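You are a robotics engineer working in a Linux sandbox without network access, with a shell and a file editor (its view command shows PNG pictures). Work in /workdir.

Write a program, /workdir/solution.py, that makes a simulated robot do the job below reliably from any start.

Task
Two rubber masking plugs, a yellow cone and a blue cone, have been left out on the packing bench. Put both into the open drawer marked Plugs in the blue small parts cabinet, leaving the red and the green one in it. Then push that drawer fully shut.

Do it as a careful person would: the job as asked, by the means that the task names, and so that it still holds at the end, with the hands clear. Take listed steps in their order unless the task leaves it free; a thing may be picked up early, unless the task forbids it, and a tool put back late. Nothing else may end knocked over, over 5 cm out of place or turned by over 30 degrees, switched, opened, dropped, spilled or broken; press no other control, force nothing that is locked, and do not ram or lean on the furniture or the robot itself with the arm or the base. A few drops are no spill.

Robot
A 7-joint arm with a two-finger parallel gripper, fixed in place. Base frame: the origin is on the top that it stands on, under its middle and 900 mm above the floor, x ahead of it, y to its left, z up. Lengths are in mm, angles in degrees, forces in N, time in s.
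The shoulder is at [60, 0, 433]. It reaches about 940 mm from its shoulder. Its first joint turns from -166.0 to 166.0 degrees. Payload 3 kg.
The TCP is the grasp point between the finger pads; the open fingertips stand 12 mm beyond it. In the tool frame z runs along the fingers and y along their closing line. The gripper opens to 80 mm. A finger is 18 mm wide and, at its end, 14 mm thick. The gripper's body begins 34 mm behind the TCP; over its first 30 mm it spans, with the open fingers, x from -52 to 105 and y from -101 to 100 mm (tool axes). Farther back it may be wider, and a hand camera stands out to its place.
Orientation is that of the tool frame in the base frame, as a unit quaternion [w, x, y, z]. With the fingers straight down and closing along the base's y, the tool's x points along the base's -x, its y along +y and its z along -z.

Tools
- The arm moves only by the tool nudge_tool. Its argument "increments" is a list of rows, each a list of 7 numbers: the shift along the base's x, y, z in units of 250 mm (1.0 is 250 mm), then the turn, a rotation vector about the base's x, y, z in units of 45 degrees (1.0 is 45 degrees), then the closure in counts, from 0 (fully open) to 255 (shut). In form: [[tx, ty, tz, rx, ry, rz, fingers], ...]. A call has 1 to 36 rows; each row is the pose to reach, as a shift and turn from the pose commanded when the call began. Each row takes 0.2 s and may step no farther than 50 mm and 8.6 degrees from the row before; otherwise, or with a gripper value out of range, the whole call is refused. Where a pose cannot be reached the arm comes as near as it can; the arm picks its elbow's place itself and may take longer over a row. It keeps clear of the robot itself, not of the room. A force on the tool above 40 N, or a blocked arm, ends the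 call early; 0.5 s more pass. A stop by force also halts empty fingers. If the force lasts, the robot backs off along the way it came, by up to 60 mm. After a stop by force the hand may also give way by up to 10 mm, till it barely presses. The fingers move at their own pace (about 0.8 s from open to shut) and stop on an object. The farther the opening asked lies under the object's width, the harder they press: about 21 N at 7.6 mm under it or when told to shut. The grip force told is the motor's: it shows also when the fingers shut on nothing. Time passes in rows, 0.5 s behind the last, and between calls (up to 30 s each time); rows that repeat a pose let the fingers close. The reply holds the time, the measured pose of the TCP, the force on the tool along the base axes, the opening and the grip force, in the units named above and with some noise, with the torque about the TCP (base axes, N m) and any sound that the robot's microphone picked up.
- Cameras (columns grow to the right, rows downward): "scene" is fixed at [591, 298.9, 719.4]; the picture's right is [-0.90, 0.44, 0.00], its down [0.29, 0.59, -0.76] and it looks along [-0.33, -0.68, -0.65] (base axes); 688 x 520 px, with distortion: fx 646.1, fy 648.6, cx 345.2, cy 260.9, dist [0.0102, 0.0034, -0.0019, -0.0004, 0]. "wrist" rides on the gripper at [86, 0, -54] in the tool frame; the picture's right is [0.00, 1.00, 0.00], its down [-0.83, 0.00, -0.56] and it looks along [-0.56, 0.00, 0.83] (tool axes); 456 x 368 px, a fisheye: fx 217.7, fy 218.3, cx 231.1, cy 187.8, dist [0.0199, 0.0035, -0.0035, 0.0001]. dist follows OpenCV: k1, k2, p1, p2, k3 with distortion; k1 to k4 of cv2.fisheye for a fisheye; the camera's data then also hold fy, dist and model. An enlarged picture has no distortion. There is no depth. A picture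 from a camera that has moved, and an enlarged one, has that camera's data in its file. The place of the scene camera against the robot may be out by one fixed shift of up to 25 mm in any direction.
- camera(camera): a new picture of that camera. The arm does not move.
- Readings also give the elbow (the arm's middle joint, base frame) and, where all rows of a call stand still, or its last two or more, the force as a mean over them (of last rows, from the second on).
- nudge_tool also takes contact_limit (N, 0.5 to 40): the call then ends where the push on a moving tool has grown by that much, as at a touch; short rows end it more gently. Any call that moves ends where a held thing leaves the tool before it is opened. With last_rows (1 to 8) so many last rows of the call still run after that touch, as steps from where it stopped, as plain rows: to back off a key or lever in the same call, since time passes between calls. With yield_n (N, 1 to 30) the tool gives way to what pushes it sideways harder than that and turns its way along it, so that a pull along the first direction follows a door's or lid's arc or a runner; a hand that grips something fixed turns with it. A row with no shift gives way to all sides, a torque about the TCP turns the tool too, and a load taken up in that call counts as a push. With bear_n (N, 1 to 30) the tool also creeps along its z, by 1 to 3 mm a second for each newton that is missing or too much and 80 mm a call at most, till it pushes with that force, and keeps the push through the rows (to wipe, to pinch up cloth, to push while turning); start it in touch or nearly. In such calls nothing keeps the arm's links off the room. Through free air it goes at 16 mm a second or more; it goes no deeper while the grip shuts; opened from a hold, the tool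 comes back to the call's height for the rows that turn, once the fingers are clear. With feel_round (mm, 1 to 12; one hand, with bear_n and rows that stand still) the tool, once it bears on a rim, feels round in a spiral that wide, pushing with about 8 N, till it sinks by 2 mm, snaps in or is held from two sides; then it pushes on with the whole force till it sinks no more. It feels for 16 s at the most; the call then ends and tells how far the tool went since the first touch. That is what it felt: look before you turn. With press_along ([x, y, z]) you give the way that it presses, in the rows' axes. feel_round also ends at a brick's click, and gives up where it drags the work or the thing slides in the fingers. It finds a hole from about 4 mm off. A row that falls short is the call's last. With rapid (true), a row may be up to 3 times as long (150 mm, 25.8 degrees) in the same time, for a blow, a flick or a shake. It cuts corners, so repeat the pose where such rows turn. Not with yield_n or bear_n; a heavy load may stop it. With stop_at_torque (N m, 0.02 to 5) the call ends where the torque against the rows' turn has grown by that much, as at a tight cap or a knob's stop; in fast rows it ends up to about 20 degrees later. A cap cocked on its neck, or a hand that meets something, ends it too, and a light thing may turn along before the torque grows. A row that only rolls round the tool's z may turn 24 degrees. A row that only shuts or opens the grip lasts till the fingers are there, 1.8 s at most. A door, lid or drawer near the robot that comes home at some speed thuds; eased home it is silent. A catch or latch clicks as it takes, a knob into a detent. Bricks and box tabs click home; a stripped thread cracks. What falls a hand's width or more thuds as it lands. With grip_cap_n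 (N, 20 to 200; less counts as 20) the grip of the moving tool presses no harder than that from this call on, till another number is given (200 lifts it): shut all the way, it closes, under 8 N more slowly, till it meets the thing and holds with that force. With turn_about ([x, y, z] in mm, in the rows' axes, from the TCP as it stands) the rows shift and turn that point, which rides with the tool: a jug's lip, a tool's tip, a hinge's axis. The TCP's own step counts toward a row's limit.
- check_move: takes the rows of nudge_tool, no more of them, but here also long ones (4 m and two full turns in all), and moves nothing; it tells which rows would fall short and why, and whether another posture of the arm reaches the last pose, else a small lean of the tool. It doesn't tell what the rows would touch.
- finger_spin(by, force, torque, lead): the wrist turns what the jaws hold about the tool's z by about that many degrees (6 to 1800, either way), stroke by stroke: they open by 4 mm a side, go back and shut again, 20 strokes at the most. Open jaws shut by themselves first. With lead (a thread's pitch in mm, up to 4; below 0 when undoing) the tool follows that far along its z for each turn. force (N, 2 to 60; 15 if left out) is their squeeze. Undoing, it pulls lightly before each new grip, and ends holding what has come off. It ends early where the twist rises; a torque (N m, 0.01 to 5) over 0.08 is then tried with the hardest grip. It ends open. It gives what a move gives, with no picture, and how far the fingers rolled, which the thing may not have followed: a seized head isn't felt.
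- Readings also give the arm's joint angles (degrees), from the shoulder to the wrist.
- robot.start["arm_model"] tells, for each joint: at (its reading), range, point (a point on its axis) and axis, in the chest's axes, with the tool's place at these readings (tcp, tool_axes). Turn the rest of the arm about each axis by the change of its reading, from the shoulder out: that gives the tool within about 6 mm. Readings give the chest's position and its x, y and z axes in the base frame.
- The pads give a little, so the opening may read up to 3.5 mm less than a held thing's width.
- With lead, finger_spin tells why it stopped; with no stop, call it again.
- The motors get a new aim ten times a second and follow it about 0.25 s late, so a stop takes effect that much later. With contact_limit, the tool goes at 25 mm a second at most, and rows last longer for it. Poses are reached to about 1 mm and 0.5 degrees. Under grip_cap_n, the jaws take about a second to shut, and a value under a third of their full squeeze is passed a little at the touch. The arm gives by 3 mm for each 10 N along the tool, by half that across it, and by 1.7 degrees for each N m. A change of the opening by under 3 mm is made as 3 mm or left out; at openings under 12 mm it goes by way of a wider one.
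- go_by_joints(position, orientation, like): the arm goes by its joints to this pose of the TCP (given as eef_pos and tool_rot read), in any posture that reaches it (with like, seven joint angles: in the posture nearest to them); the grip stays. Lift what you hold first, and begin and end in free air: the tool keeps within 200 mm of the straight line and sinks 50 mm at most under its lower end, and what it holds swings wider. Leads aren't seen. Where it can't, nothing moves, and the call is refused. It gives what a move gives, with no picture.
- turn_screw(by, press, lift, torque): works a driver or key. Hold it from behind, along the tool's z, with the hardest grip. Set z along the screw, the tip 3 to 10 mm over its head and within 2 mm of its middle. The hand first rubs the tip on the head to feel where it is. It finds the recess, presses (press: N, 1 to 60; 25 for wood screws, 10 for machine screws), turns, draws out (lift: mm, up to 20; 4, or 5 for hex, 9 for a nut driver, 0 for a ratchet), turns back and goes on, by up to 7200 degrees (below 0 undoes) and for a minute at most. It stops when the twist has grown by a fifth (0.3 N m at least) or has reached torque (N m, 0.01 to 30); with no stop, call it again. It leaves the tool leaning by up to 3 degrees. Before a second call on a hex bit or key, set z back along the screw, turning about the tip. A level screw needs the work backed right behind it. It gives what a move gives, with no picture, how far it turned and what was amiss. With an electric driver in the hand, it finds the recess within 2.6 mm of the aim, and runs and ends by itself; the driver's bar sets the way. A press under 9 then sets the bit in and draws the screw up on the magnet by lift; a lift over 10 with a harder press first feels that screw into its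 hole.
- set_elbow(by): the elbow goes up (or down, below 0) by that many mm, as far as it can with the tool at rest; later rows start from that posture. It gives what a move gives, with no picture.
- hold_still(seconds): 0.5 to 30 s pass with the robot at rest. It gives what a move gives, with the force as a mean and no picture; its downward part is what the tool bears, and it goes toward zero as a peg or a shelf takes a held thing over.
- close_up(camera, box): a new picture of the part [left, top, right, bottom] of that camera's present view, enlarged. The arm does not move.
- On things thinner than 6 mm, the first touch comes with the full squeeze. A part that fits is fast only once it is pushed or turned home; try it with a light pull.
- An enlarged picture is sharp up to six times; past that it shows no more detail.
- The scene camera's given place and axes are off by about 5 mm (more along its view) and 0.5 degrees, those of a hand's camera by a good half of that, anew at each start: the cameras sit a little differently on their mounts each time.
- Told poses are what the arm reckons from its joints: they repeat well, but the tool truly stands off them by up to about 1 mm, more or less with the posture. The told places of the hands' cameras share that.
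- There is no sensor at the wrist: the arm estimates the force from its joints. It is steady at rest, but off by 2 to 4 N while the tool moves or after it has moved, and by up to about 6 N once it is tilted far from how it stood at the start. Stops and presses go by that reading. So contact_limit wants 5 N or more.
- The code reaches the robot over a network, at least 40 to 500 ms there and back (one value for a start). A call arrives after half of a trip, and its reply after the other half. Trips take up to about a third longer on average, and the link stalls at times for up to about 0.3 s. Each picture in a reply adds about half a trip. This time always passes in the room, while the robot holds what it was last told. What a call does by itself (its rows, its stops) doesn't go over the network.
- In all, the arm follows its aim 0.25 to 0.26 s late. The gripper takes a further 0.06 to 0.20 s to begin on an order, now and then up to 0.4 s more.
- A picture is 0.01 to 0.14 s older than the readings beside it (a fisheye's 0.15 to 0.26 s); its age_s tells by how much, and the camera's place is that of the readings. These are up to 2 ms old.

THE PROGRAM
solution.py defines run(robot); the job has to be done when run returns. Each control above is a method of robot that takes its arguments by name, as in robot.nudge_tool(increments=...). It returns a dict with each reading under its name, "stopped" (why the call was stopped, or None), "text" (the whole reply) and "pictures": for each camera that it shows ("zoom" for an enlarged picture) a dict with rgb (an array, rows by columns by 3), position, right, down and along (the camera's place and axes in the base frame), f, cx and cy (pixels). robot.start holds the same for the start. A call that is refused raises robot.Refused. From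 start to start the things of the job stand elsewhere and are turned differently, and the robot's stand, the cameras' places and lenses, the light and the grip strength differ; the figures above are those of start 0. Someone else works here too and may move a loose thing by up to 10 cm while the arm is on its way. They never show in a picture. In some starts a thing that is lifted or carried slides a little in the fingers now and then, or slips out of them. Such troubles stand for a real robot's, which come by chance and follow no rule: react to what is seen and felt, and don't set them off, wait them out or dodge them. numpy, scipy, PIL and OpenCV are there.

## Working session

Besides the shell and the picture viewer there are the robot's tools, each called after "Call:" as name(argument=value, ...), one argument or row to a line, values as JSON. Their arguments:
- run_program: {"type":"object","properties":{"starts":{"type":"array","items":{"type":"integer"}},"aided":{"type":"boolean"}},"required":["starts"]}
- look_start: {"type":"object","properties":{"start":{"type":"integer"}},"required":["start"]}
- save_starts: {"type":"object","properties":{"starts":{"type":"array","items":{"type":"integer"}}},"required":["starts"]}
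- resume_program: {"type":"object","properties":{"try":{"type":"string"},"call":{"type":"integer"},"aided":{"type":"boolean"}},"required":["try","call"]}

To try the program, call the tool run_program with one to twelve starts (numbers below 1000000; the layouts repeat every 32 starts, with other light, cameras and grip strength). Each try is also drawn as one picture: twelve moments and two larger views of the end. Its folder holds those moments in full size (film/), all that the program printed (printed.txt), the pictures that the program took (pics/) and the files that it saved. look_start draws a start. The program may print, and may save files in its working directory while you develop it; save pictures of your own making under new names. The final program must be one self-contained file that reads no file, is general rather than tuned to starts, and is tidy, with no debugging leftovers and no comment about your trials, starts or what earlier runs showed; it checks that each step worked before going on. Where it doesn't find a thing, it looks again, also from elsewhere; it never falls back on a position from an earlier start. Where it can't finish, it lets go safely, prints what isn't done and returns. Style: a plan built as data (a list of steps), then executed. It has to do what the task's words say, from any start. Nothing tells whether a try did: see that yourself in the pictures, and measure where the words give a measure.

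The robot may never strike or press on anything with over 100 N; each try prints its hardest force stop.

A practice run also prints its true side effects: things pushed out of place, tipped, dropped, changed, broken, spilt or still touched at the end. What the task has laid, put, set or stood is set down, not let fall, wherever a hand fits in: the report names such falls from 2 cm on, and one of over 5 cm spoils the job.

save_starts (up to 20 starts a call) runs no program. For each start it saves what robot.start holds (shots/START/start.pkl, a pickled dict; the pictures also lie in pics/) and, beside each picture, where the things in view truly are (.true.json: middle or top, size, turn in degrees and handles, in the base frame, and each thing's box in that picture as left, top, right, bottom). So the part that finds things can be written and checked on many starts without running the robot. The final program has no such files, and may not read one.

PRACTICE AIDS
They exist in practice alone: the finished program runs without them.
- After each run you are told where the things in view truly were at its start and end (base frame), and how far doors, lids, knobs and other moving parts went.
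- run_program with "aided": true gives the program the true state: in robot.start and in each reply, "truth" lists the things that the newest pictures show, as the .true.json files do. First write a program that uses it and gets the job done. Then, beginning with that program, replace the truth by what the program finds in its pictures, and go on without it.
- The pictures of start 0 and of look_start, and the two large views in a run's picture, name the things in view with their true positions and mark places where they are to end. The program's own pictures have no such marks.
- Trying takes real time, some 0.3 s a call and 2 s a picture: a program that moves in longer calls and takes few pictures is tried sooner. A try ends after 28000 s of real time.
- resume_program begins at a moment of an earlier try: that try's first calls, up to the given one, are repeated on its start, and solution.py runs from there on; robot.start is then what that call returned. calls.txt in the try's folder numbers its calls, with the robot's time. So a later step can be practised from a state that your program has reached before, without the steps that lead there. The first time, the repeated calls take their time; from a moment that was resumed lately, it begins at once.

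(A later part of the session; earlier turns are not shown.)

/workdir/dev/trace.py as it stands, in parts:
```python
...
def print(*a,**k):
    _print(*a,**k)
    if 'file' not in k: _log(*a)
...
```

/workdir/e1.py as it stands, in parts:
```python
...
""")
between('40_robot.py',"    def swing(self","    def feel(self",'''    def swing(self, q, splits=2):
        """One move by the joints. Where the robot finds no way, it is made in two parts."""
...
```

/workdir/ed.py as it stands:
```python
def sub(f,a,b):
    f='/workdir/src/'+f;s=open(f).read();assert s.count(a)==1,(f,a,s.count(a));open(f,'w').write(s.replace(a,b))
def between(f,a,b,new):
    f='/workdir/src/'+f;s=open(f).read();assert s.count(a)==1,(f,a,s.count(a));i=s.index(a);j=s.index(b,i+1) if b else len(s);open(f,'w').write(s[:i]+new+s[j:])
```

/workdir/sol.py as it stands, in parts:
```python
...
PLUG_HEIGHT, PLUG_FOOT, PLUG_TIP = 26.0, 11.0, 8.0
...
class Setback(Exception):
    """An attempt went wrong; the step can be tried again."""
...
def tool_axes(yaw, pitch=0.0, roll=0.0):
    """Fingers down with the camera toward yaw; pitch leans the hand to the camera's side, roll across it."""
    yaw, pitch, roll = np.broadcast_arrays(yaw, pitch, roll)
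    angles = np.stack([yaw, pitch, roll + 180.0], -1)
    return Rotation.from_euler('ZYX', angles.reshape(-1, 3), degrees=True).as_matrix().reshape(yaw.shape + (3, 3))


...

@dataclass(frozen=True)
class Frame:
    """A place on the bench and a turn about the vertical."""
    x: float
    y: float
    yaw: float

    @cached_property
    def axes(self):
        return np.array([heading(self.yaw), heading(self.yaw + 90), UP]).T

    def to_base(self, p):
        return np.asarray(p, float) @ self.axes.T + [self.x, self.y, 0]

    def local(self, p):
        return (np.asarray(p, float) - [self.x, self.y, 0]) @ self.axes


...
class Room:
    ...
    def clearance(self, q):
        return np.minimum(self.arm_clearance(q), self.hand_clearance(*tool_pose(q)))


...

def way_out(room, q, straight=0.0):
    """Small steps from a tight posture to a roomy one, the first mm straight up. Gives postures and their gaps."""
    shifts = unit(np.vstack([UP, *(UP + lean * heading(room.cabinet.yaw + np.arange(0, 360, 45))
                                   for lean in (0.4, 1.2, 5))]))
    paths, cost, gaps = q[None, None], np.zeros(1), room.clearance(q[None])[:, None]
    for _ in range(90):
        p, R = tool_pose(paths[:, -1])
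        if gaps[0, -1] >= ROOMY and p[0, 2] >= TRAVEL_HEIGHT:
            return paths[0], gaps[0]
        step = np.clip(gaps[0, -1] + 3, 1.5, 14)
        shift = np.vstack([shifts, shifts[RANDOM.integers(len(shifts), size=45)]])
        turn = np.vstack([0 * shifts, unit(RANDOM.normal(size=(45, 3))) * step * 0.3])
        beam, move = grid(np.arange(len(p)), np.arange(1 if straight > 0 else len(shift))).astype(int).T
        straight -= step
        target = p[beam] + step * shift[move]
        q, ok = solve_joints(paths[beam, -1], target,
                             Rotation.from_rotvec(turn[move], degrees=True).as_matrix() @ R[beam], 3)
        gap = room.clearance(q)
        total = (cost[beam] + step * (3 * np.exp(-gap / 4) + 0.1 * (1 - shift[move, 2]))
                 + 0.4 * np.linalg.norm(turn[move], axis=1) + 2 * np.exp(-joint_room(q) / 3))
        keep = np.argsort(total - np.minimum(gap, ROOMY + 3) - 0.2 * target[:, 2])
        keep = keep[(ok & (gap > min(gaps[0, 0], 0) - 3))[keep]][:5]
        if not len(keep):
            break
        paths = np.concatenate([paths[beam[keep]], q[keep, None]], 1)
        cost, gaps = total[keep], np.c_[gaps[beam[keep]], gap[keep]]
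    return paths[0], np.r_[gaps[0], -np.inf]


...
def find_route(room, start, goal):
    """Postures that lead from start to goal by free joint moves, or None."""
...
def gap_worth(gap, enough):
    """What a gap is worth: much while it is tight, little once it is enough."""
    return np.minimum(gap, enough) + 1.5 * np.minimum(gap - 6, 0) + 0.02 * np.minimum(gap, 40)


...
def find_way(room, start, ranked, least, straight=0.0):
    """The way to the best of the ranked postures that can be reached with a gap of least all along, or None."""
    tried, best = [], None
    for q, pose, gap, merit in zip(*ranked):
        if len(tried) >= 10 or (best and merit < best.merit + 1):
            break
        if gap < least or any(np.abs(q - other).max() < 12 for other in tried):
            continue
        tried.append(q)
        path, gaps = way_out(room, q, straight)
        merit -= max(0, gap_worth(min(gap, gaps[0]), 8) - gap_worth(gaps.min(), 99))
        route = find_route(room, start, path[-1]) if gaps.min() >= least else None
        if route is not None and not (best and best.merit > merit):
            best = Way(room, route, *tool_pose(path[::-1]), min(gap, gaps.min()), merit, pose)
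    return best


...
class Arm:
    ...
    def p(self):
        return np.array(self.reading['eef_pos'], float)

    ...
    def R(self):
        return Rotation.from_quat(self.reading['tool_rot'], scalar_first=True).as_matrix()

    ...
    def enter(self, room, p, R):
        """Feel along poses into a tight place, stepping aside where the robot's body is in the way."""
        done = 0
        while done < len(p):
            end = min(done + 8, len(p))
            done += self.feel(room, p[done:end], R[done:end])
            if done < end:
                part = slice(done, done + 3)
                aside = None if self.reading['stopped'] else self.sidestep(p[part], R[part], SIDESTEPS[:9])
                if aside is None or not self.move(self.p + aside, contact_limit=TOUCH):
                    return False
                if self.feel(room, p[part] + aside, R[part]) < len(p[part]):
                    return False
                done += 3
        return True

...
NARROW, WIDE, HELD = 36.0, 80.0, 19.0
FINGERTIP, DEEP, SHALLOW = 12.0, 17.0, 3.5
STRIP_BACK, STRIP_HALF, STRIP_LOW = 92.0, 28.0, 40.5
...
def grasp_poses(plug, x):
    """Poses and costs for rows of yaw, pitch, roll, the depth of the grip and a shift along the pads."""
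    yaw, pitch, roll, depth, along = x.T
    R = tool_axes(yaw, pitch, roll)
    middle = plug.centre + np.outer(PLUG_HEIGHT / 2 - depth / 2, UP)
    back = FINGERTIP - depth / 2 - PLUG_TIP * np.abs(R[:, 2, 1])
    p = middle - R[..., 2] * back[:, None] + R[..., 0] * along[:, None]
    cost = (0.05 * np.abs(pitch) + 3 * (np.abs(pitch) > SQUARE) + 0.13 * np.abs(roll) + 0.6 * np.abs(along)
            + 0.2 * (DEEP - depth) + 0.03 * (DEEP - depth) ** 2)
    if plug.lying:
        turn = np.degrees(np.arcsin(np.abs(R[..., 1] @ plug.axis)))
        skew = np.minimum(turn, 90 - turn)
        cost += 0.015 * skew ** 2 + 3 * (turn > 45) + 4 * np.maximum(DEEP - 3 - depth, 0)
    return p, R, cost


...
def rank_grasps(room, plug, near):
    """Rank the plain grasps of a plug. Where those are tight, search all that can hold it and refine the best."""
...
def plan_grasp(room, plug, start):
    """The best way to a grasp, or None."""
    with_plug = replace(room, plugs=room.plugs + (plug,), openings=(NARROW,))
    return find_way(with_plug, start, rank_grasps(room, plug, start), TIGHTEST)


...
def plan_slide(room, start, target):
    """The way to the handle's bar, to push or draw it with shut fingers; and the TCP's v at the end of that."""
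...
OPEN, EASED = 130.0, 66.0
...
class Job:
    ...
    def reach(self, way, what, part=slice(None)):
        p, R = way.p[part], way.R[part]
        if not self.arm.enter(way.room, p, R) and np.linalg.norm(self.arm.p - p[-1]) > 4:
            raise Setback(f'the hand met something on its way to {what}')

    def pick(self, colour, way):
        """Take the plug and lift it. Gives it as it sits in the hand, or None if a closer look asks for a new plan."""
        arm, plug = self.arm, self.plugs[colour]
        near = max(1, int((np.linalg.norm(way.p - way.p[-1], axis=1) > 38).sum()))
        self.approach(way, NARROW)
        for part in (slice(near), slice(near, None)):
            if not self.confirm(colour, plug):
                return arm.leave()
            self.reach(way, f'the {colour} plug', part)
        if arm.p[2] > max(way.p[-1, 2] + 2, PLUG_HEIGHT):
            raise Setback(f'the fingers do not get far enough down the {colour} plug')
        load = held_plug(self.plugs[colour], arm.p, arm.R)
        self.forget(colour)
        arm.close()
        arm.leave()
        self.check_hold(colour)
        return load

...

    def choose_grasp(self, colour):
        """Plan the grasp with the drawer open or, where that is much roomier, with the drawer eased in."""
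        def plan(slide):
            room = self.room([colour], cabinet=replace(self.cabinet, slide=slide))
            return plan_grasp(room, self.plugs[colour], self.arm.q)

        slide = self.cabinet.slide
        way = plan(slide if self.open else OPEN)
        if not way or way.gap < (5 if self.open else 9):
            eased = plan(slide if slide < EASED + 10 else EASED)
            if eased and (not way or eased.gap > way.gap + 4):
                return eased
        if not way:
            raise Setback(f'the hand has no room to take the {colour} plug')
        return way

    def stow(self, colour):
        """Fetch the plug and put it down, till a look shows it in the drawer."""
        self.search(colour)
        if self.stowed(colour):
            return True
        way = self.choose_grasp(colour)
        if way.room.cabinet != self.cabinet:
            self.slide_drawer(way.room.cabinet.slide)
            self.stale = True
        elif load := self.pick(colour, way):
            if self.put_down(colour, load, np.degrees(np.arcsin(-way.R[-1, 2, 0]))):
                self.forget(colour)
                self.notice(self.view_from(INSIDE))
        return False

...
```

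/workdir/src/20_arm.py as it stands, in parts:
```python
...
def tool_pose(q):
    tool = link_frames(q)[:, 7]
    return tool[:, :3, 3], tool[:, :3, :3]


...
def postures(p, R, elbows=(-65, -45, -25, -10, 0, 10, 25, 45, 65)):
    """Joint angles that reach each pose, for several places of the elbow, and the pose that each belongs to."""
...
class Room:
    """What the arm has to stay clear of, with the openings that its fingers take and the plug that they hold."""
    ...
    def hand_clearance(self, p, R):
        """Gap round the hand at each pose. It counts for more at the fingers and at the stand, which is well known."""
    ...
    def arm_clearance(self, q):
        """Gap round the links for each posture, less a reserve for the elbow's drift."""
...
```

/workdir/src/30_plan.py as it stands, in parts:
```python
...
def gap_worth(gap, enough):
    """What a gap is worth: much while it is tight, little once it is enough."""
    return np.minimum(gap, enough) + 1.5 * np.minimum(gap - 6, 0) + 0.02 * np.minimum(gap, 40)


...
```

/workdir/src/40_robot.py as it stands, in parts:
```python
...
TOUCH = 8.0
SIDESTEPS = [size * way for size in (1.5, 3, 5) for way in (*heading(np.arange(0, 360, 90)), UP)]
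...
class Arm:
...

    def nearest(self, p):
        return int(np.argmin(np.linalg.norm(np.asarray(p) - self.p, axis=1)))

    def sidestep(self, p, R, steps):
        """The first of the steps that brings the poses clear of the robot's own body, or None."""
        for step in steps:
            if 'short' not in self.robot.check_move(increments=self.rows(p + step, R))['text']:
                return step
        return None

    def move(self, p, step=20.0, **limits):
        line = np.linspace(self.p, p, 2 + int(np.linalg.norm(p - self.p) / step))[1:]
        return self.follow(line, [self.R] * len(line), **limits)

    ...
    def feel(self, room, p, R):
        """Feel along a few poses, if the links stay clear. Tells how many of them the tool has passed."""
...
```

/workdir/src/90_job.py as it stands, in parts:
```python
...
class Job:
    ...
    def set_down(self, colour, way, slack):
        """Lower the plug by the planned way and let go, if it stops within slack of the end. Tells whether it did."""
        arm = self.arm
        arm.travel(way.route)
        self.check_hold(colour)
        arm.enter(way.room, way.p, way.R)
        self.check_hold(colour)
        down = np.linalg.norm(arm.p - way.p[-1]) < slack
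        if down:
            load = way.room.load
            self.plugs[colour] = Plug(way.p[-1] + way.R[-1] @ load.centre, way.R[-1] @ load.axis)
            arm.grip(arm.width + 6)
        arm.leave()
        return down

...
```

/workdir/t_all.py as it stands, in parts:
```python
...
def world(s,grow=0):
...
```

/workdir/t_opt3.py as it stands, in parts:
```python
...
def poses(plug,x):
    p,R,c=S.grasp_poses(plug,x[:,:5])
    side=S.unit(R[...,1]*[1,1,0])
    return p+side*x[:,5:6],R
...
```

```bash
cd /workdir && cat > t_prof.py <<'E'
from t_all import *
np.set_printoptions(precision=0,suppress=True,linewidth=250)
s=int(sys.argv[1]);S.SHALLOW=float(sys.argv[2])
cab,cl,pl=world(s)
q0=S.postures(cab.to_base([[0,210,230]]),S.tool_axes([cab.yaw+180.]),(0,))[0][0]
room=S.Room(cab,cl,())
ranked=S.rank_grasps(room,pl[0],q0)
wp=replace(room,plugs=(pl[0],),openings=(36.,))
tried=[]
for q,pose,gap,merit in zip(*ranked):
    if any(np.abs(q-o).max()<12 for o in tried): continue
    tried.append(q)
    if len(tried)>8: break
    for rep in range(2):
        t=time.time();path,gaps=S.way_out(wp,q)
        print(q,'gap %.1f merit %.1f'%(gap,merit),cab.local(S.tool_pose(q)[0][0]),'end',path[-1],'min %.1f'%gaps.min(),'%.1fs'%(time.time()-t))
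        print('    arm ',wp.arm_clearance(path)[::2]);print('    hand',wp.hand_clearance(*S.tool_pose(path))[::2])
E
python t_prof.py 3 2
```

```text
[ 68.  38.   1. 162.  79.   9. -14.] gap -1.8 merit -29.1 [-305.  117.   33.] end [ 33.  21.  45. 163. 120. -25. -53.] min -1.9 0.7s
    arm  [-2. -1. -2. -2. -2. -2. -1. -1.  0.  1.  2.  9. 13. 15. 20. 24.]
    hand [-2. -1. -0.  0.  2.  6.  1. -1.  1.  3.  2.  4.  7. 15. 21. 23.]
[ 68.  38.   1. 162.  79.   9. -14.] gap -1.8 merit -29.1 [-305.  117.   33.] end [ 44.  15.  34. 161. 131. -25. -61.] min -3.4 0.9s
    arm  [-2. -1. -2. -2. -2. -3. -3. -3. -3. -2. -1. -0.  1.  2.  6. 15. 20. 25. 29.]
    hand [-2. -0. -2. -2.  1. -2. -1. -3. -2. -1.  2.  0.  1.  4.  7. 12. 23. 23. 24.]
[ 99.  42. -22. 161.  90.  28. -17.] gap -1.6 merit -29.5 [-304.  117.   33.] end [ 50.   9.  27. 161. 138. -22. -69.] min -1.8 0.7s
    arm  [-1. -2. -2. -2. -1. -1. -1. -0.  1.  4.  6.  9. 20. 20. 27. 35. 27.]
    hand [-2. -2.  2. -1. -1. -0.  2.  5.  5.  4. 10. 12. 21. 20. 21. 23. 27.]
[ 99.  42. -22. 161.  90.  28. -17.] gap -1.6 merit -29.5 [-304.  117.   33.] end [106.  15. -12. 169.  98.  -5.  -9.] min -2.2 0.8s
    arm  [-1. -2. -2. -2. -2. -2. -2. -1. -1. -1.  0.  1.  2.  7.  8. 16. 21. 30. 39.]
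    hand [-2. -2. -2. -1. -2. -0.  0.  1. -0.  6.  4.  1.  3.  4.  6. 16. 22. 20. 25.]
[ 48.  38.  10. 168.  39.  -2.  17.] gap -1.8 merit -31.2 [-304.  117.   33.] end [ 44.  35.  12. 170.  39.  -2.  16.] min -inf 0.6s
    arm  [-2. -2. -2. -2. -3. -3. -3. -3. -3. -4. -4. -4. -4.]
    hand [-2.  1.  1.  0.  2. -2. -3. -2. -1.  1. -4. -4. -0.]
[ 48.  38.  10. 168.  39.  -2.  17.] gap -1.8 merit -31.2 [-304.  117.   33.] end [ 51.  35.   7. 170.  39.  -0.  17.] min -inf 0.6s
    arm  [-2. -2. -2. -2. -3. -3. -3. -4. -4. -4. -5. -5. -5.]
    hand [-2. -2. -1. -2. -3. -0.  2. -2. -4. -3. -3.  4.  2.]
[122.  53. -37. 161.  98.  49. -20.] gap -6.1 merit -39.5 [-305.  117.   29.] end [133.  31. -55. 170.  93.  40. -12.] min -inf 2.1s
    arm  [-6. -5. -4. -3. -2. -2. -1. -1. -1. -1. -1. -1. -1. -1. -1. -1. -1. -2. -2. -2. -3. -3. -3. -3. -3. -3. -3. -3. -3. -3. -3. -3. -4. -3. -3. -3. -3. -3. -3. -3. -3. -3. -3. -3. -4. -3.]
    hand [-6. -4. -2. -1.  0. -0.  0.  0.  7.  7.  0.  3.  0.  3.  5.  5.  1. -1.  1. -1.  3.  5.  3. -1.  0.  0. -0. -1.  1. -2.  1.  0.  0. -0. -2. -1. -2. -3. -1. -2. -1. -1. -3. -3. -3.  6.]
[122.  53. -37. 161.  98.  49. -20.] gap -6.1 merit -39.5 [-305.  117.   29.] end [131.  35. -53. 170.  92.  42. -14.] min -inf 2.1s
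    arm  [-6. -5. -4. -2. -2. -2. -2. -2. -2. -2. -2. -2. -2. -2. -2. -1. -2. -2. -3. -3. -3. -4. -4. -4. -4. -4. -4. -4. -4. -4. -4. -4. -5. -5. -5. -5. -5. -5. -5. -5. -5. -5. -5. -5. -5. -5.]
    hand [-6. -5. -2. -0.  2. -1.  1.  0.  1.  2.  3. -0. -0.  0. -1. -1.  0.  0. -1. -0. -2. -3. -3. -4. -4. -4. -4. -4. -4. -4. -3. -4. -3. -3. -2. -2. -2. -4. -1. -4. -4.  0. -3.  3.  4. -1.]
[ 58.  40.   7. 159. 101.   4. -37.] gap -6.9 merit -40.4 [-305.  116.   33.] end [  7.  14.  69. 161. 134. -21. -67.] min -6.9 0.6s
    arm  [-7. -6. -2. -2.  0.  2.  3.  7.  6. 15. 16. 21. 29. 28.]
    hand [-7. -5. -3.  3.  4.  6.  4.  6.  7. 12. 14. 23. 22. 26.]
[ 58.  40.   7. 159. 101.   4. -37.] gap -6.9 merit -40.4 [-305.  116.   33.] end [ 73.  28.  10. 159. 116. -16. -38.] min -6.9 0.5s
    arm  [-7. -5. -4. -1. -0.  1.  3.  5. 10. 23. 25.]
    hand [-7. -4.  1. -1.  0.  2.  4.  6.  9. 18. 27.]
[ 47.  36.   0. 170.  -2.  -0.  48.] gap -5.1 merit -40.8 [-304.  117.   33.] end [ 52.  34.  -4. 170.  -2.   8.  48.] min -inf 0.7s
    arm  [-5. -5. -6. -5. -6. -6. -6. -6. -6. -7. -7. -7. -7. -7. -8. -7. -8.]
    hand [-3.  0.  5. -2.  2.  3.  0. -1. -5. -2. -4. -5. -6. -5. -6. -7. -7.]
[ 47.  36.   0. 170.  -2.  -0.  48.] gap -5.1 merit -40.8 [-304.  117.   33.] end [ 48.  34.  -1. 170.  -2.   5.  48.] min -inf 0.5s
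    arm  [-5. -5. -6. -6. -6. -6. -7. -7. -7. -7. -8. -8.]
    hand [-3.  1.  2.  6.  6.  5.  6.  6.  6.  4. -3. -2.]
[ 46.  37.   8. 170.  27.  -3.  26.] gap -7.4 merit -45.8 [-304.  117.   33.] end [ 59.  32.  -2. 170.  26.   9.  28.] min -inf 1.1s
    arm  [ -7.  -4.  -4.  -4.  -4.  -5.  -5.  -5.  -5.  -6.  -6.  -7.  -6.  -7.  -7.  -8.  -8.  -8.  -9.  -9.  -9.  -9. -10. -10. -10.]
    hand [-3.  1.  3.  3. -3.  1.  2. -2.  3.  1.  5.  1. -4. -1. -4. -2. -7.  3. -5. -3. -5. -3. -6. -7. -8.]
[ 46.  37.   8. 170.  27.  -3.  26.] gap -7.4 merit -45.8 [-304.  117.   33.] end [ 61.  32.  -4. 170.  26.  10.  29.] min -inf 1.2s
    arm  [ -7.  -4.  -4.  -4.  -4.  -4.  -4.  -4.  -5.  -5.  -5.  -5.  -5.  -6.  -6.  -6.  -7.  -7.  -8.  -8.  -8.  -9.  -9.  -9.  -9. -10. -10.]
    hand [ -3.   1.  -2.   2.   1.  -4.  -3.  -3.   2.   1.  -4.  -1.  -1.  -1.  -2.  -3.  -4.  -6.  -7.  -7.  -8.  -8.  -5.  -8.  -8. -10.  -9.]
[ 32.  44.  25. 162.  77. -11. -24.] gap -11.1 merit -47.4 [-306.  117.   29.] end [ 22.  16.  55. 162. 129. -26. -64.] min -11.1 0.9s
    arm  [-11.  -8.  -6.  -4.  -3.  -2.  -3.  -2.  -2.  -2.  -1.  -1.   1.   2.   4.   9.  16.  20.  31.  33.]
    hand [-11.  -6.  -2.  -2.  -1.  -2.   3.   1.  -1.   1.  -1.   1.   2.   2.   4.   7.  15.  21.  22.  27.]
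[ 32.  44.  25. 162.  77. -11. -24.] gap -11.1 merit -47.4 [-306.  117.   29.] end [ 12.  17.  63. 162. 130. -25. -64.] min -11.1 0.7s
    arm  [-11.  -9.  -7.  -4.  -1.  -2.  -1.  -1.   0.   0.   3.   6.   7.  10.  15.  24.  32.]
    hand [-11.  -6.  -4.  -3.   0.  -1.   5.   1.   1.   1.   3.   5.   6.  10.  17.  21.  25.]
```

```bash
cd /workdir && cat > e2.py <<'E'
from ed import *
between('30_plan.py','@dataclass(frozen=True)\nclass Way','def way_out','''@dataclass(frozen=True)
class Way:
    """Postures to go through by the joints, then those that lead on into a tight place, with their tool poses."""
    room: Room
    route: np.ndarray
    q: np.ndarray
    p: np.ndarray
    R: np.ndarray
    gap: float
    merit: float
    choice: int


''')
sub('30_plan.py',"""        merit -= max(0, gap_worth(min(gap, gaps[0]), 8) - gap_worth(gaps.min(), 99))
        route = find_route(room, start, path[-1]) if gaps.min() >= least else None
        if route is not None and not (best and best.merit > merit):
            best = Way(room, route, *tool_pose(path[::-1]), min(gap, gaps.min()), merit, pose)
""","""        if gaps.min() < least:
            continue
        merit -= max(0, gap_worth(min(gap, gaps[0]), 8) - gap_worth(gaps.min(), 99)) + 0.2 * np.exp(-gaps / 4).sum()
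        route = None if best and best.merit > merit else find_route(room, start, path[-1])
        if route is not None:
            best = Way(room, route, path[::-1], *tool_pose(path[::-1]), min(gap, gaps.min()), merit, pose)
""")
sub('80_moves.py',"12.0, 17.0, 3.5","12.0, 17.0, 2.0")
sub('80_moves.py',"+ 0.2 * (DEEP - depth) + 0.03 * (DEEP - depth) ** 2)","+ 0.2 * (DEEP - depth) + 0.03 * (DEEP - depth) ** 2 + 0.5 * np.maximum(4 - depth, 0))")
sub('40_robot.py','''            if done < end:
                part''','''            if np.linalg.norm(self.p - p[-1]) < 4:
                break
            if done < end:
                part''')
sub('40_robot.py','''stepping aside where the robot's body is in the way."""''','''stepping aside for the robot's body. Tells whether it got there."""''')
sub('90_job.py','''        p, R = way.p[part], way.R[part]
        if not self.arm.enter(way.room, p, R) and np.linalg.norm(self.arm.p - p[-1]) > 4:
''','''        if not self.arm.enter(way.room, way.p[part], way.R[part]):
''')
sub('90_job.py',"way.p[-1, 2] + 2, PLUG_HEIGHT","way.p[-1, 2] + 2.5, PLUG_HEIGHT")
between('90_job.py','    def choose_grasp','    def stow(','''    def choose_grasp(self, colour):
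        """Plan the grasp with the drawer open or, where the open drawer is in the way, with it eased in."""
        def room(slide):
            return self.room([colour], cabinet=replace(self.cabinet, slide=slide))

        def helps(eased):
            crowded = replace(eased.room, cabinet=wide.cabinet).clearance(eased.q).min() < eased.gap - 4
            return crowded and plan_slide(replace(eased.room, plugs=(), openings=(0.0,)), arm.q, OPEN)[0]

        arm, plug, slide = self.arm, self.plugs[colour], self.cabinet.slide
        wide = room(slide if self.open else OPEN)
        way = plan_grasp(wide, plug, arm.q)
        if not way or way.gap < (5 if self.open else 9):
            eased = plan_grasp(room(slide if slide < EASED + 10 else EASED), plug, arm.q)
            if eased and (not way or eased.gap > way.gap + 4) and (not self.open or helps(eased)):
                return eased
        if not way:
            raise Setback(f'the hand has no room to take the {colour} plug')
        return way

''')
E
python e2.py && ./build.sh dev && sed -n '/def enter/,/def leave/p' sol.py && time python t_all.py 3 3 3 3
```

```text
    def enter(self, room, p, R):
        """Feel along poses into a tight place, stepping aside for the robot's body. Tells whether it got there."""
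        done = 0
        while done < len(p):
            end = min(done + 8, len(p))
            done += self.feel(room, p[done:end], R[done:end])
            if np.linalg.norm(self.p - p[-1]) < 4:
                break
            if done < end:
                part = slice(done, done + 3)
                aside = None if self.reading['stopped'] else self.sidestep(p[part], R[part], SIDESTEPS[:9])
                if aside is None or not self.move(self.p + aside, contact_limit=TOUCH):
                    return False
                if self.feel(room, p[part] + aside, R[part]) < len(p[part]):
                    return False
                done += 3
        return True

    def leave(self):
3 b gap 9.1 m 7 [-116.  194.   19.] ypr [135. -12.   8.] n 1/8 4s | stow 4.9 [-11.  98.  43.] 1/10 4s
3 y gap -2.7 m -41 [-305.  118.   32.] ypr [ 89. -18.  17.] n 1/48 9s | stow 7.0 [17. 98. 55.] 1/11 9s
    shut gap 6.5 m 8 [ -0. 186.  49.] ypr [-60. -52.   0.] n 1/5 48 1s
3 b gap 8.9 m 7 [-116.  194.   20.] ypr [134. -12.  10.] n 1/8 4s | stow 5.7 [-11.  98.  44.] 1/10 4s
3 y gap -2.5 m -39 [-305.  117.   33.] ypr [ 89. -17.  17.] n 2/32 7s | stow 7.1 [17. 98. 56.] 2/10 7s
    shut gap 6.5 m 9 [ -0. 186.  49.] ypr [-60. -52.   0.] n 1/6 48 1s
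3 b gap 9.1 m 7 [-116.  194.   19.] ypr [135. -12.   8.] n 1/8 4s | stow 4.8 [-11.  98.  43.] 1/10 4s
3 y gap -2.3 m -40 [-304.  116.   33.] ypr [ 89. -18.  17.] n 2/40 13s | stow 7.1 [17. 98. 56.] 2/10 13s
    shut gap 6.5 m 9 [ -0. 186.  49.] ypr [-60. -52.   0.] n 1/5 48 1s
3 b gap 8.9 m 7 [-116.  194.   20.] ypr [133. -13.  10.] n 1/8 4s | stow 5.9 [-11.  98.  44.] 1/10 4s
3 y gap -2.1 m -38 [-305.  117.   33.] ypr [ 89. -17.  17.] n 2/40 11s | stow 7.0 [17. 98. 56.] 2/12 11s
    shut gap 6.5 m 9 [ -0. 186.  49.] ypr [-60. -52.   0.] n 1/6 48 1s
real	0m57.939s
user	0m57.847s
sys	0m0.272s
```

```bash
cd /workdir && cat > e3.py <<'E'
from ed import *
between('40_robot.py','''            if np.linalg.norm(self.p - p[-1]) < 4:''','    def leave','''            if done < end:
                part = slice(done, done + 3)
                hopeless = self.reading['stopped'] or self.near(p[-1])
                aside = None if hopeless else self.sidestep(p[part], R[part], SIDESTEPS[:9])
                if (aside is None or not self.move(self.p + aside, contact_limit=TOUCH)
                        or self.feel(room, p[part] + aside, R[part]) < len(p[part])):
                    return self.near(p[-1])
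                done += 3
        return True

''')
sub('40_robot.py','hopeless = ','final = ')
sub('40_robot.py','if hopeless else','if final else')
sub('40_robot.py','''    def nearest(self, p):''','''    def near(self, p, within=4.0):
        return np.linalg.norm(self.p - p) < within

    def nearest(self, p):''')
sub('90_job.py',"down = np.linalg.norm(arm.p - way.p[-1]) < slack","down = arm.near(way.p[-1], slack)")
sub('80_moves.py',"0.5 * np.maximum(4 - depth, 0)","1.5 * np.maximum(4 - depth, 0)")
sub('30_plan.py',"1.5 * np.minimum(gap - 6, 0) +","1.5 * np.minimum(gap - 6, 0) + 4 * np.minimum(gap, 0) +")
E
python e3.py && ./build.sh dev && (python t_all.py 3 3 3 0 1 2 4 5 6 7 8 9 10 11 12 13 14 15 > o1.txt & python t_all.py 16 17 18 19 20 21 22 23 24 25 26 27 28 29 30 31 > o2.txt; wait) ; cat o1.txt o2.txt | sed -E 's/ +/ /g; s/\[ /[/g' | awk '{printf "%s%s", $0, (/shut/?"\n":" ## ")}' | sed -E 's/ypr //g; s/gap //g; s/\. /,/g; s/\.\]/]/g' | cut -c1-330
```

```text
3 b 9.1 m 7 [-116,194,19] [135,-12,8] n 1/8 3s | stow 4.9 [-11,98,43] 1/10 4s ## 3 y -1.8 m -44 [-304,116,33] [89,-17,17] n 2/29 5s | stow 7.1 [16,98,56] 2/12 6s ##  shut 6.5 m 9 [-0,186,49] [-60,-52,0] n 1/5 48 0s
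3 b 8.9 m 7 [-116,194,20] [134,-12,10] n 1/8 3s | stow 5.5 [-11,98,43] 1/10 3s ## 3 y -2.3 m -48 [-305,118,33] [87,-18,17] n 1/35 7s | stow 7.0 [17,98,56] 1/11 7s ##  shut 6.5 m 8 [-0,186,49] [-60,-52,0] n 1/5 48 0s
3 b 9.0 m 7 [-116,194,19] [134,-13,9] n 1/8 3s | stow 5.6 [-11,98,44] 1/10 3s ## 3 y -2.6 m -49 [-305,118,32] [88,-18,17] n 2/35 7s | stow None 10s ##  shut 6.5 m 6 [-0,186,49] [-60,-52,0] n 2/6 48 3s
0 b 11.2 m 12 [-148,120,21] [127,-0,0] n 1/8 0s | stow 4.0 [-11,98,42] 2/10 1s ## 0 y 8.0 m 3 [-352,200,21] [-156,-46,-16] n 2/8 3s  ##  relay 17.1 m 13 [-198,211,21] [-150,-46,-0] n 1/7 | stow 4.0 [16,95,42] 2/12 4s ##  shut 6.5 m 10 [-0,186,49] [-60,-52,0] n 1/5 48 0s
1 b 10.6 m 11 [-157,108,21] [-142,-15,0] n 1/8 0s | stow 6.3 [-11,98,44] 2/10 1s ## 1 y 11.2 m 10 [-279,103,21] [90,-0,0] n 2/7 0s | stow 4.0 [16,95,42] 2/12 1s ##  shut 6.5 m 8 [-0,186,49] [-60,-52,0] n 2/5 48 1s
2 b 10.6 m 11 [-96,240,21] [158,-15,0] n 1/7 0s | stow 6.3 [-11,98,44] 1/10 0s ## 2 y 11.2 m 11 [-193,142,21] [-45,0,-0] n 2/7 0s | stow 4.0 [16,101,42] 2/10 1s ##  shut 6.5 m 8 [-0,186,49] [-60,-52,0] n 1/5 48 0s
4 b 10.6 m 11 [-231,183,21] [120,-15,0] n 1/7 0s | stow 6.3 [-11,98,44] 2/10 0s ## 4 y 11.2 m 11 [-271,135,21] [60,0,-0] n 2/7 0s | stow 4.0 [16,95,42] 2/13 1s ##  shut 6.5 m 8 [-0,186,49] [-60,-52,0] n 2/6 48 1s
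5 b 11.2 m 12 [-47,239,21] [68,0,0] n 1/7 0s | stow 4.0 [-11,98,42] 1/10 0s ## 5 y 11.2 m 11 [-185,151,21] [45,0,0] n 2/7 0s | stow 4.0 [17,95,42] 2/13 1s ##  shut 6.5 m 9 [-0,186,49] [-60,-52,0] n 2/5 48 1s
6 b 11.2 m 12 [-163,139,21] [127,0,-0] n 1/7 0s | stow 4.0 [-11,98,42] 2/10 0s ## 6 y 7.6 m -1 [-382,131,22] [159,-48,20] n 2/10 4s  ##  relay 15.3 m 13 [-197,211,22] [-165,-48,-0] n 1/7 | stow 4.0 [16,95,42] 2/12 4s ##  shut 6.5 m 9 [-0,186,49] [-60,-52,0] n 1/6 48 0s
7 b 10.6 m 10 [-175,89,21] [52,15,0] n 2/8 1s | stow 6.3 [-11,98,44] 2/10 1s ## 7 y 10.6 m 10 [-322,198,21] [-22,15,0] n 2/8 0s | stow 4.5 [17,101,44] 2/10 1s ##  shut 6.5 m 9 [-0,186,49] [-60,-52,0] n 1/5 48 0s
8 b 10.6 m 10 [-113,155,21] [-82,-15,-0] n 1/7 0s | stow 6.3 [-11,98,44] 2/10 1s ## 8 y 11.2 m 10 [-214,98,21] [83,0,0] n 1/8 0s | stow 4.0 [16,95,42] 2/12 1s ##  shut 6.5 m 9 [-0,186,49] [-60,-52,0] n 1/6 48 0s
9 b 10.6 m 12 [-160,242,21] [158,-15,-0] n 1/7 0s | stow 6.3 [-11,98,44] 1/10 0s ## 9 y 11.2 m 11 [-286,149,21] [-45,0,0] n 2/7 0s | stow 4.0 [17,101,42] 2/10 1s ##  shut 6.5 m 9 [-0,186,49] [-60,-52,0] n 1/5 48 0s
10 b 11.2 m 12 [-58,216,21] [83,0,0] n 1/7 0s | stow 4.0 [-11,98,42] 1/10 0s ## 10 y 11.2 m 12 [-161,119,21] [127,0,-0] n 2/7 0s | stow 4.0 [16,95,42] 2/13 1s ##  shut 6.5 m 9 [-0,186,49] [-60,-52,0] n 1/5 48 0s
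11 b 10.6 m 9 [-54,172,21] [-64,-18,-0] n 1/8 3s | stow 6.6 [-11,98,45] 2/10 3s ## 11 y 11.2 m 10 [-255,108,21] [97,0,0] n 2/7 0s | stow 4.0 [17,95,42] 2/12 1s ##  shut 6.5 m 9 [-0,186,49] [-60,-52,0] n 2/6 48 1s
12 b 10.8 m 11 [-117,132,21] [129,7,-1] n 1/7 3s | stow 5.2 [-11,98,43] 2/10 3s ## 12 y 11.2 m 12 [-178,132,21] [112,0,0] n 2/7 0s | stow 4.0 [17,101,42] 2/10 1s ##  shut 6.5 m 10 [-0,186,49] [-60,-52,0] n 1/5 48 0s
13 b 11.2 m 10 [-115,149,21] [8,0,-0] n 1/8 0s | stow 4.0 [-11,98,42] 2/10 1s ## 13 y 10.0 m 7 [-304,275,20] [-150,-45,0] n 1/8 0s  ##  relay 17.4 m 13 [-218,211,20] [-165,-45,-0] n 1/7 | stow 4.0 [17,95,42] 2/12 1s ##  shut 6.5 m 9 [-0,186,49] [-60,-52,0] n 2/5 48 0s
14 b 11.2 m 12 [-139,164,21] [-172,-0,-0] n 1/7 0s | stow 4.0 [-11,98,42] 2/10 0s ## 14 y 10.0 m 5 [-286,91,20] [-127,-45,-0] n 2/8 0s  ##  relay 17.4 m 12 [-121,172,20] [-75,-45,-0] n 1/7 | stow 4.0 [16,95,42] 1/13 1s ##  shut 6.5 m 9 [-0,186,49] [-60,-52,0] n 1/5 48 0s
15 b 11.2 m 12 [-23,204,21] [120,0,-0] n 1/7 0s | stow 4.0 [-11,98,42] 1/10 0s ## 15 y 11.2 m 12 [-52,256,21] [60,0,0] n 1/7 0s | stow 4.0 [17,101,42] 1/10 0s ##  shut 6.9 m 9 [-0,187,48] [-60,-57,0] n 1/6 49 0s
16 b 10.5 m 11 [-195,98,21] [-128,-15,0] n 1/8 0s | stow 6.2 [-11,98,44] 2/10 1s ## 16 y 10.6 m 11 [-244,181,21] [90,-15,-0] n 1/7 0s | stow 4.5 [16,101,44] 2/9 1s ##  shut 6.5 m 9 [-0,186,49] [-60,-52,0] n 2/6 48 1s
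17 b 10.6 m 9 [-124,115,21] [135,15,-0] n 1/8 0s | stow 6.3 [-11,98,44] 2/10 1s ## 17 y 11.2 m 12 [-234,154,21] [120,0,0] n 2/7 1s | stow 4.0 [17,101,42] 2/10 1s ##  shut 6.5 m 9 [-0,186,49] [-60,-52,0] n 1/6 48 0s
18 b 11.2 m 12 [-111,190,21] [165,-0,-0] n 1/7 0s | stow 4.0 [-11,98,42] 2/10 1s ## 18 y 10.6 m 12 [-166,231,21] [98,-15,0] n 1/7 0s | stow 4.5 [16,95,44] 1/12 0s ##  shut 6.5 m 9 [-0,186,49] [-60,-52,0] n 1/6 48 0s
19 b 11.2 m 10 [-68,197,21] [90,0,0] n 1/7 0s | stow 4.0 [-11,98,42] 1/10 0s ## 19 y 0.8 m -30 [-266,208,32] [173,-64,-27] n 2/14 3s  ##  relay 7.1 m -1 [-80,188,36] [-90,-44,0] n 1/6 | stow 4.0 [17,95,42] 2/12 4s ##  shut 6.5 m 9 [-0,186,49] [-60,-52,0] n 1/5 48 0s
20 b 11.2 m 13 [-151,122,21] [127,0,-0] n 1/8 0s | stow 4.0 [-11,98,42] 2/10 1s ## 20 y 10.6 m 11 [-240,201,21] [83,-15,-0] n 2/7 0s | stow 4.5 [16,101,44] 2/10 1s ##  shut 6.5 m 9 [-0,186,49] [-60,-52,0] n 1/5 48 0s
21 b 8.6 m 7 [-130,98,21] [34,1,-15] n 2/8 3s | stow 4.2 [-11,98,42] 2/10 3s ## 21 y 10.6 m 10 [-266,152,21] [-38,15,0] n 2/8 0s | stow 4.5 [17,95,44] 2/12 1s ##  shut 6.9 m 8 [-0,187,48] [-60,-57,0] n 1/6 49 0s
22 b 10.6 m 11 [-152,243,21] [120,-15,0] n 1/7 0s | stow 6.3 [-11,98,44] 1/10 0s ## 22 y 10.6 m 10 [-223,188,21] [-22,15,0] n 2/7 0s | stow 4.5 [17,95,44] 2/12 1s ##  shut 6.9 m 9 [-0,187,48] [-60,-57,0] n 1/6 49 0s
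23 b 10.6 m 12 [-183,199,21] [172,-15,0] n 1/7 0s | stow 6.3 [-11,98,44] 2/10 1s ## 23 y 10.6 m 8 [-282,152,21] [-142,-15,0] n 2/11 1s | stow 4.5 [16,101,44] 2/10 1s ##  shut 6.5 m 10 [-0,186,49] [-60,-52,0] n 1/5 48 0s
24 b 10.6 m 10 [-172,96,21] [45,15,0] n 1/8 0s | stow 6.3 [-11,98,44] 2/10 1s ## 24 y 10.6 m 9 [-225,86,21] [105,15,-0] n 2/7 1s | stow 4.5 [16,95,44] 2/12 1s ##  shut 6.5 m 9 [-0,186,49] [-60,-52,0] n 2/6 48 1s
25 b 11.2 m 13 [-105,273,21] [157,0,-0] n 1/7 0s | stow 4.0 [-11,98,42] 1/10 0s ## 25 y 10.6 m 11 [-276,197,21] [157,-15,0] n 2/7 0s | stow 4.5 [16,101,44] 2/10 1s ##  shut 6.5 m 10 [-0,186,49] [-60,-52,0] n 1/5 48 0s
26 b 10.6 m 11 [-180,130,21] [-135,-15,0] n 1/7 0s | stow 6.3 [-11,98,44] 2/10 0s ## 26 y 11.2 m 11 [-233,114,21] [75,0,-0] n 2/7 0s | stow 4.0 [16,95,42] 2/13 1s ##  shut 6.5 m 9 [-0,186,49] [-60,-52,0] n 2/5 48 1s
27 b 10.6 m 6 [-182,90,21] [52,15,-0] n 2/8 3s | stow 6.3 [-11,98,44] 2/10 4s ## 27 y 5.7 m -2 [-313,89,26] [-65,-12,-26] n 2/16 4s | stow 4.5 [16,101,49] 2/9 4s ##  shut 6.9 m 9 [-0,187,48] [-60,-57,0] n 1/6 49 0s
28 b 10.6 m 11 [-218,191,21] [-165,-15,-0] n 1/7 0s | stow 6.3 [-11,98,44] 2/10 1s ## 28 y 11.2 m 11 [-271,97,21] [83,0,0] n 2/8 1s | stow 4.0 [16,95,42] 2/13 1s ##  shut 6.5 m 8 [-0,186,49] [-60,-52,0] n 2/5 48 1s
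29 b 2.0 m -8 [-54,141,20] [-89,-13,-3] n 1/12 3s | stow 5.6 [-11,98,44] 2/10 3s ## 29 y 10.6 m 10 [-187,239,21] [7,15,-0] n 1/8 0s | stow 4.5 [16,101,44] 2/9 1s ##  shut 6.9 m 9 [-0,187,48] [-60,-57,0] n 1/6 49 0s
30 b 11.2 m 13 [-42,265,21] [-142,-0,-0] n 1/7 0s | stow 4.0 [-11,98,42] 1/10 0s ## 30 y 10.6 m 10 [-191,94,21] [53,15,-0] n 2/8 1s | stow 4.5 [17,95,44] 2/12 1s ##  shut 6.5 m 9 [-0,186,49] [-60,-52,0] n 2/5 48 1s
31 b 8.4 m 2 [-95,112,22] [22,-14,-15] n 2/8 3s | stow 7.4 [-11,98,45] 2/10 4s ## 31 y 10.6 m 12 [-187,199,21] [90,-15,-0] n 2/7 0s | stow 4.5 [16,101,44] 2/9 1s ##  shut 6.5 m 9 [-0,186,49] [-60,-52,0] n 2/5 48 1s
```

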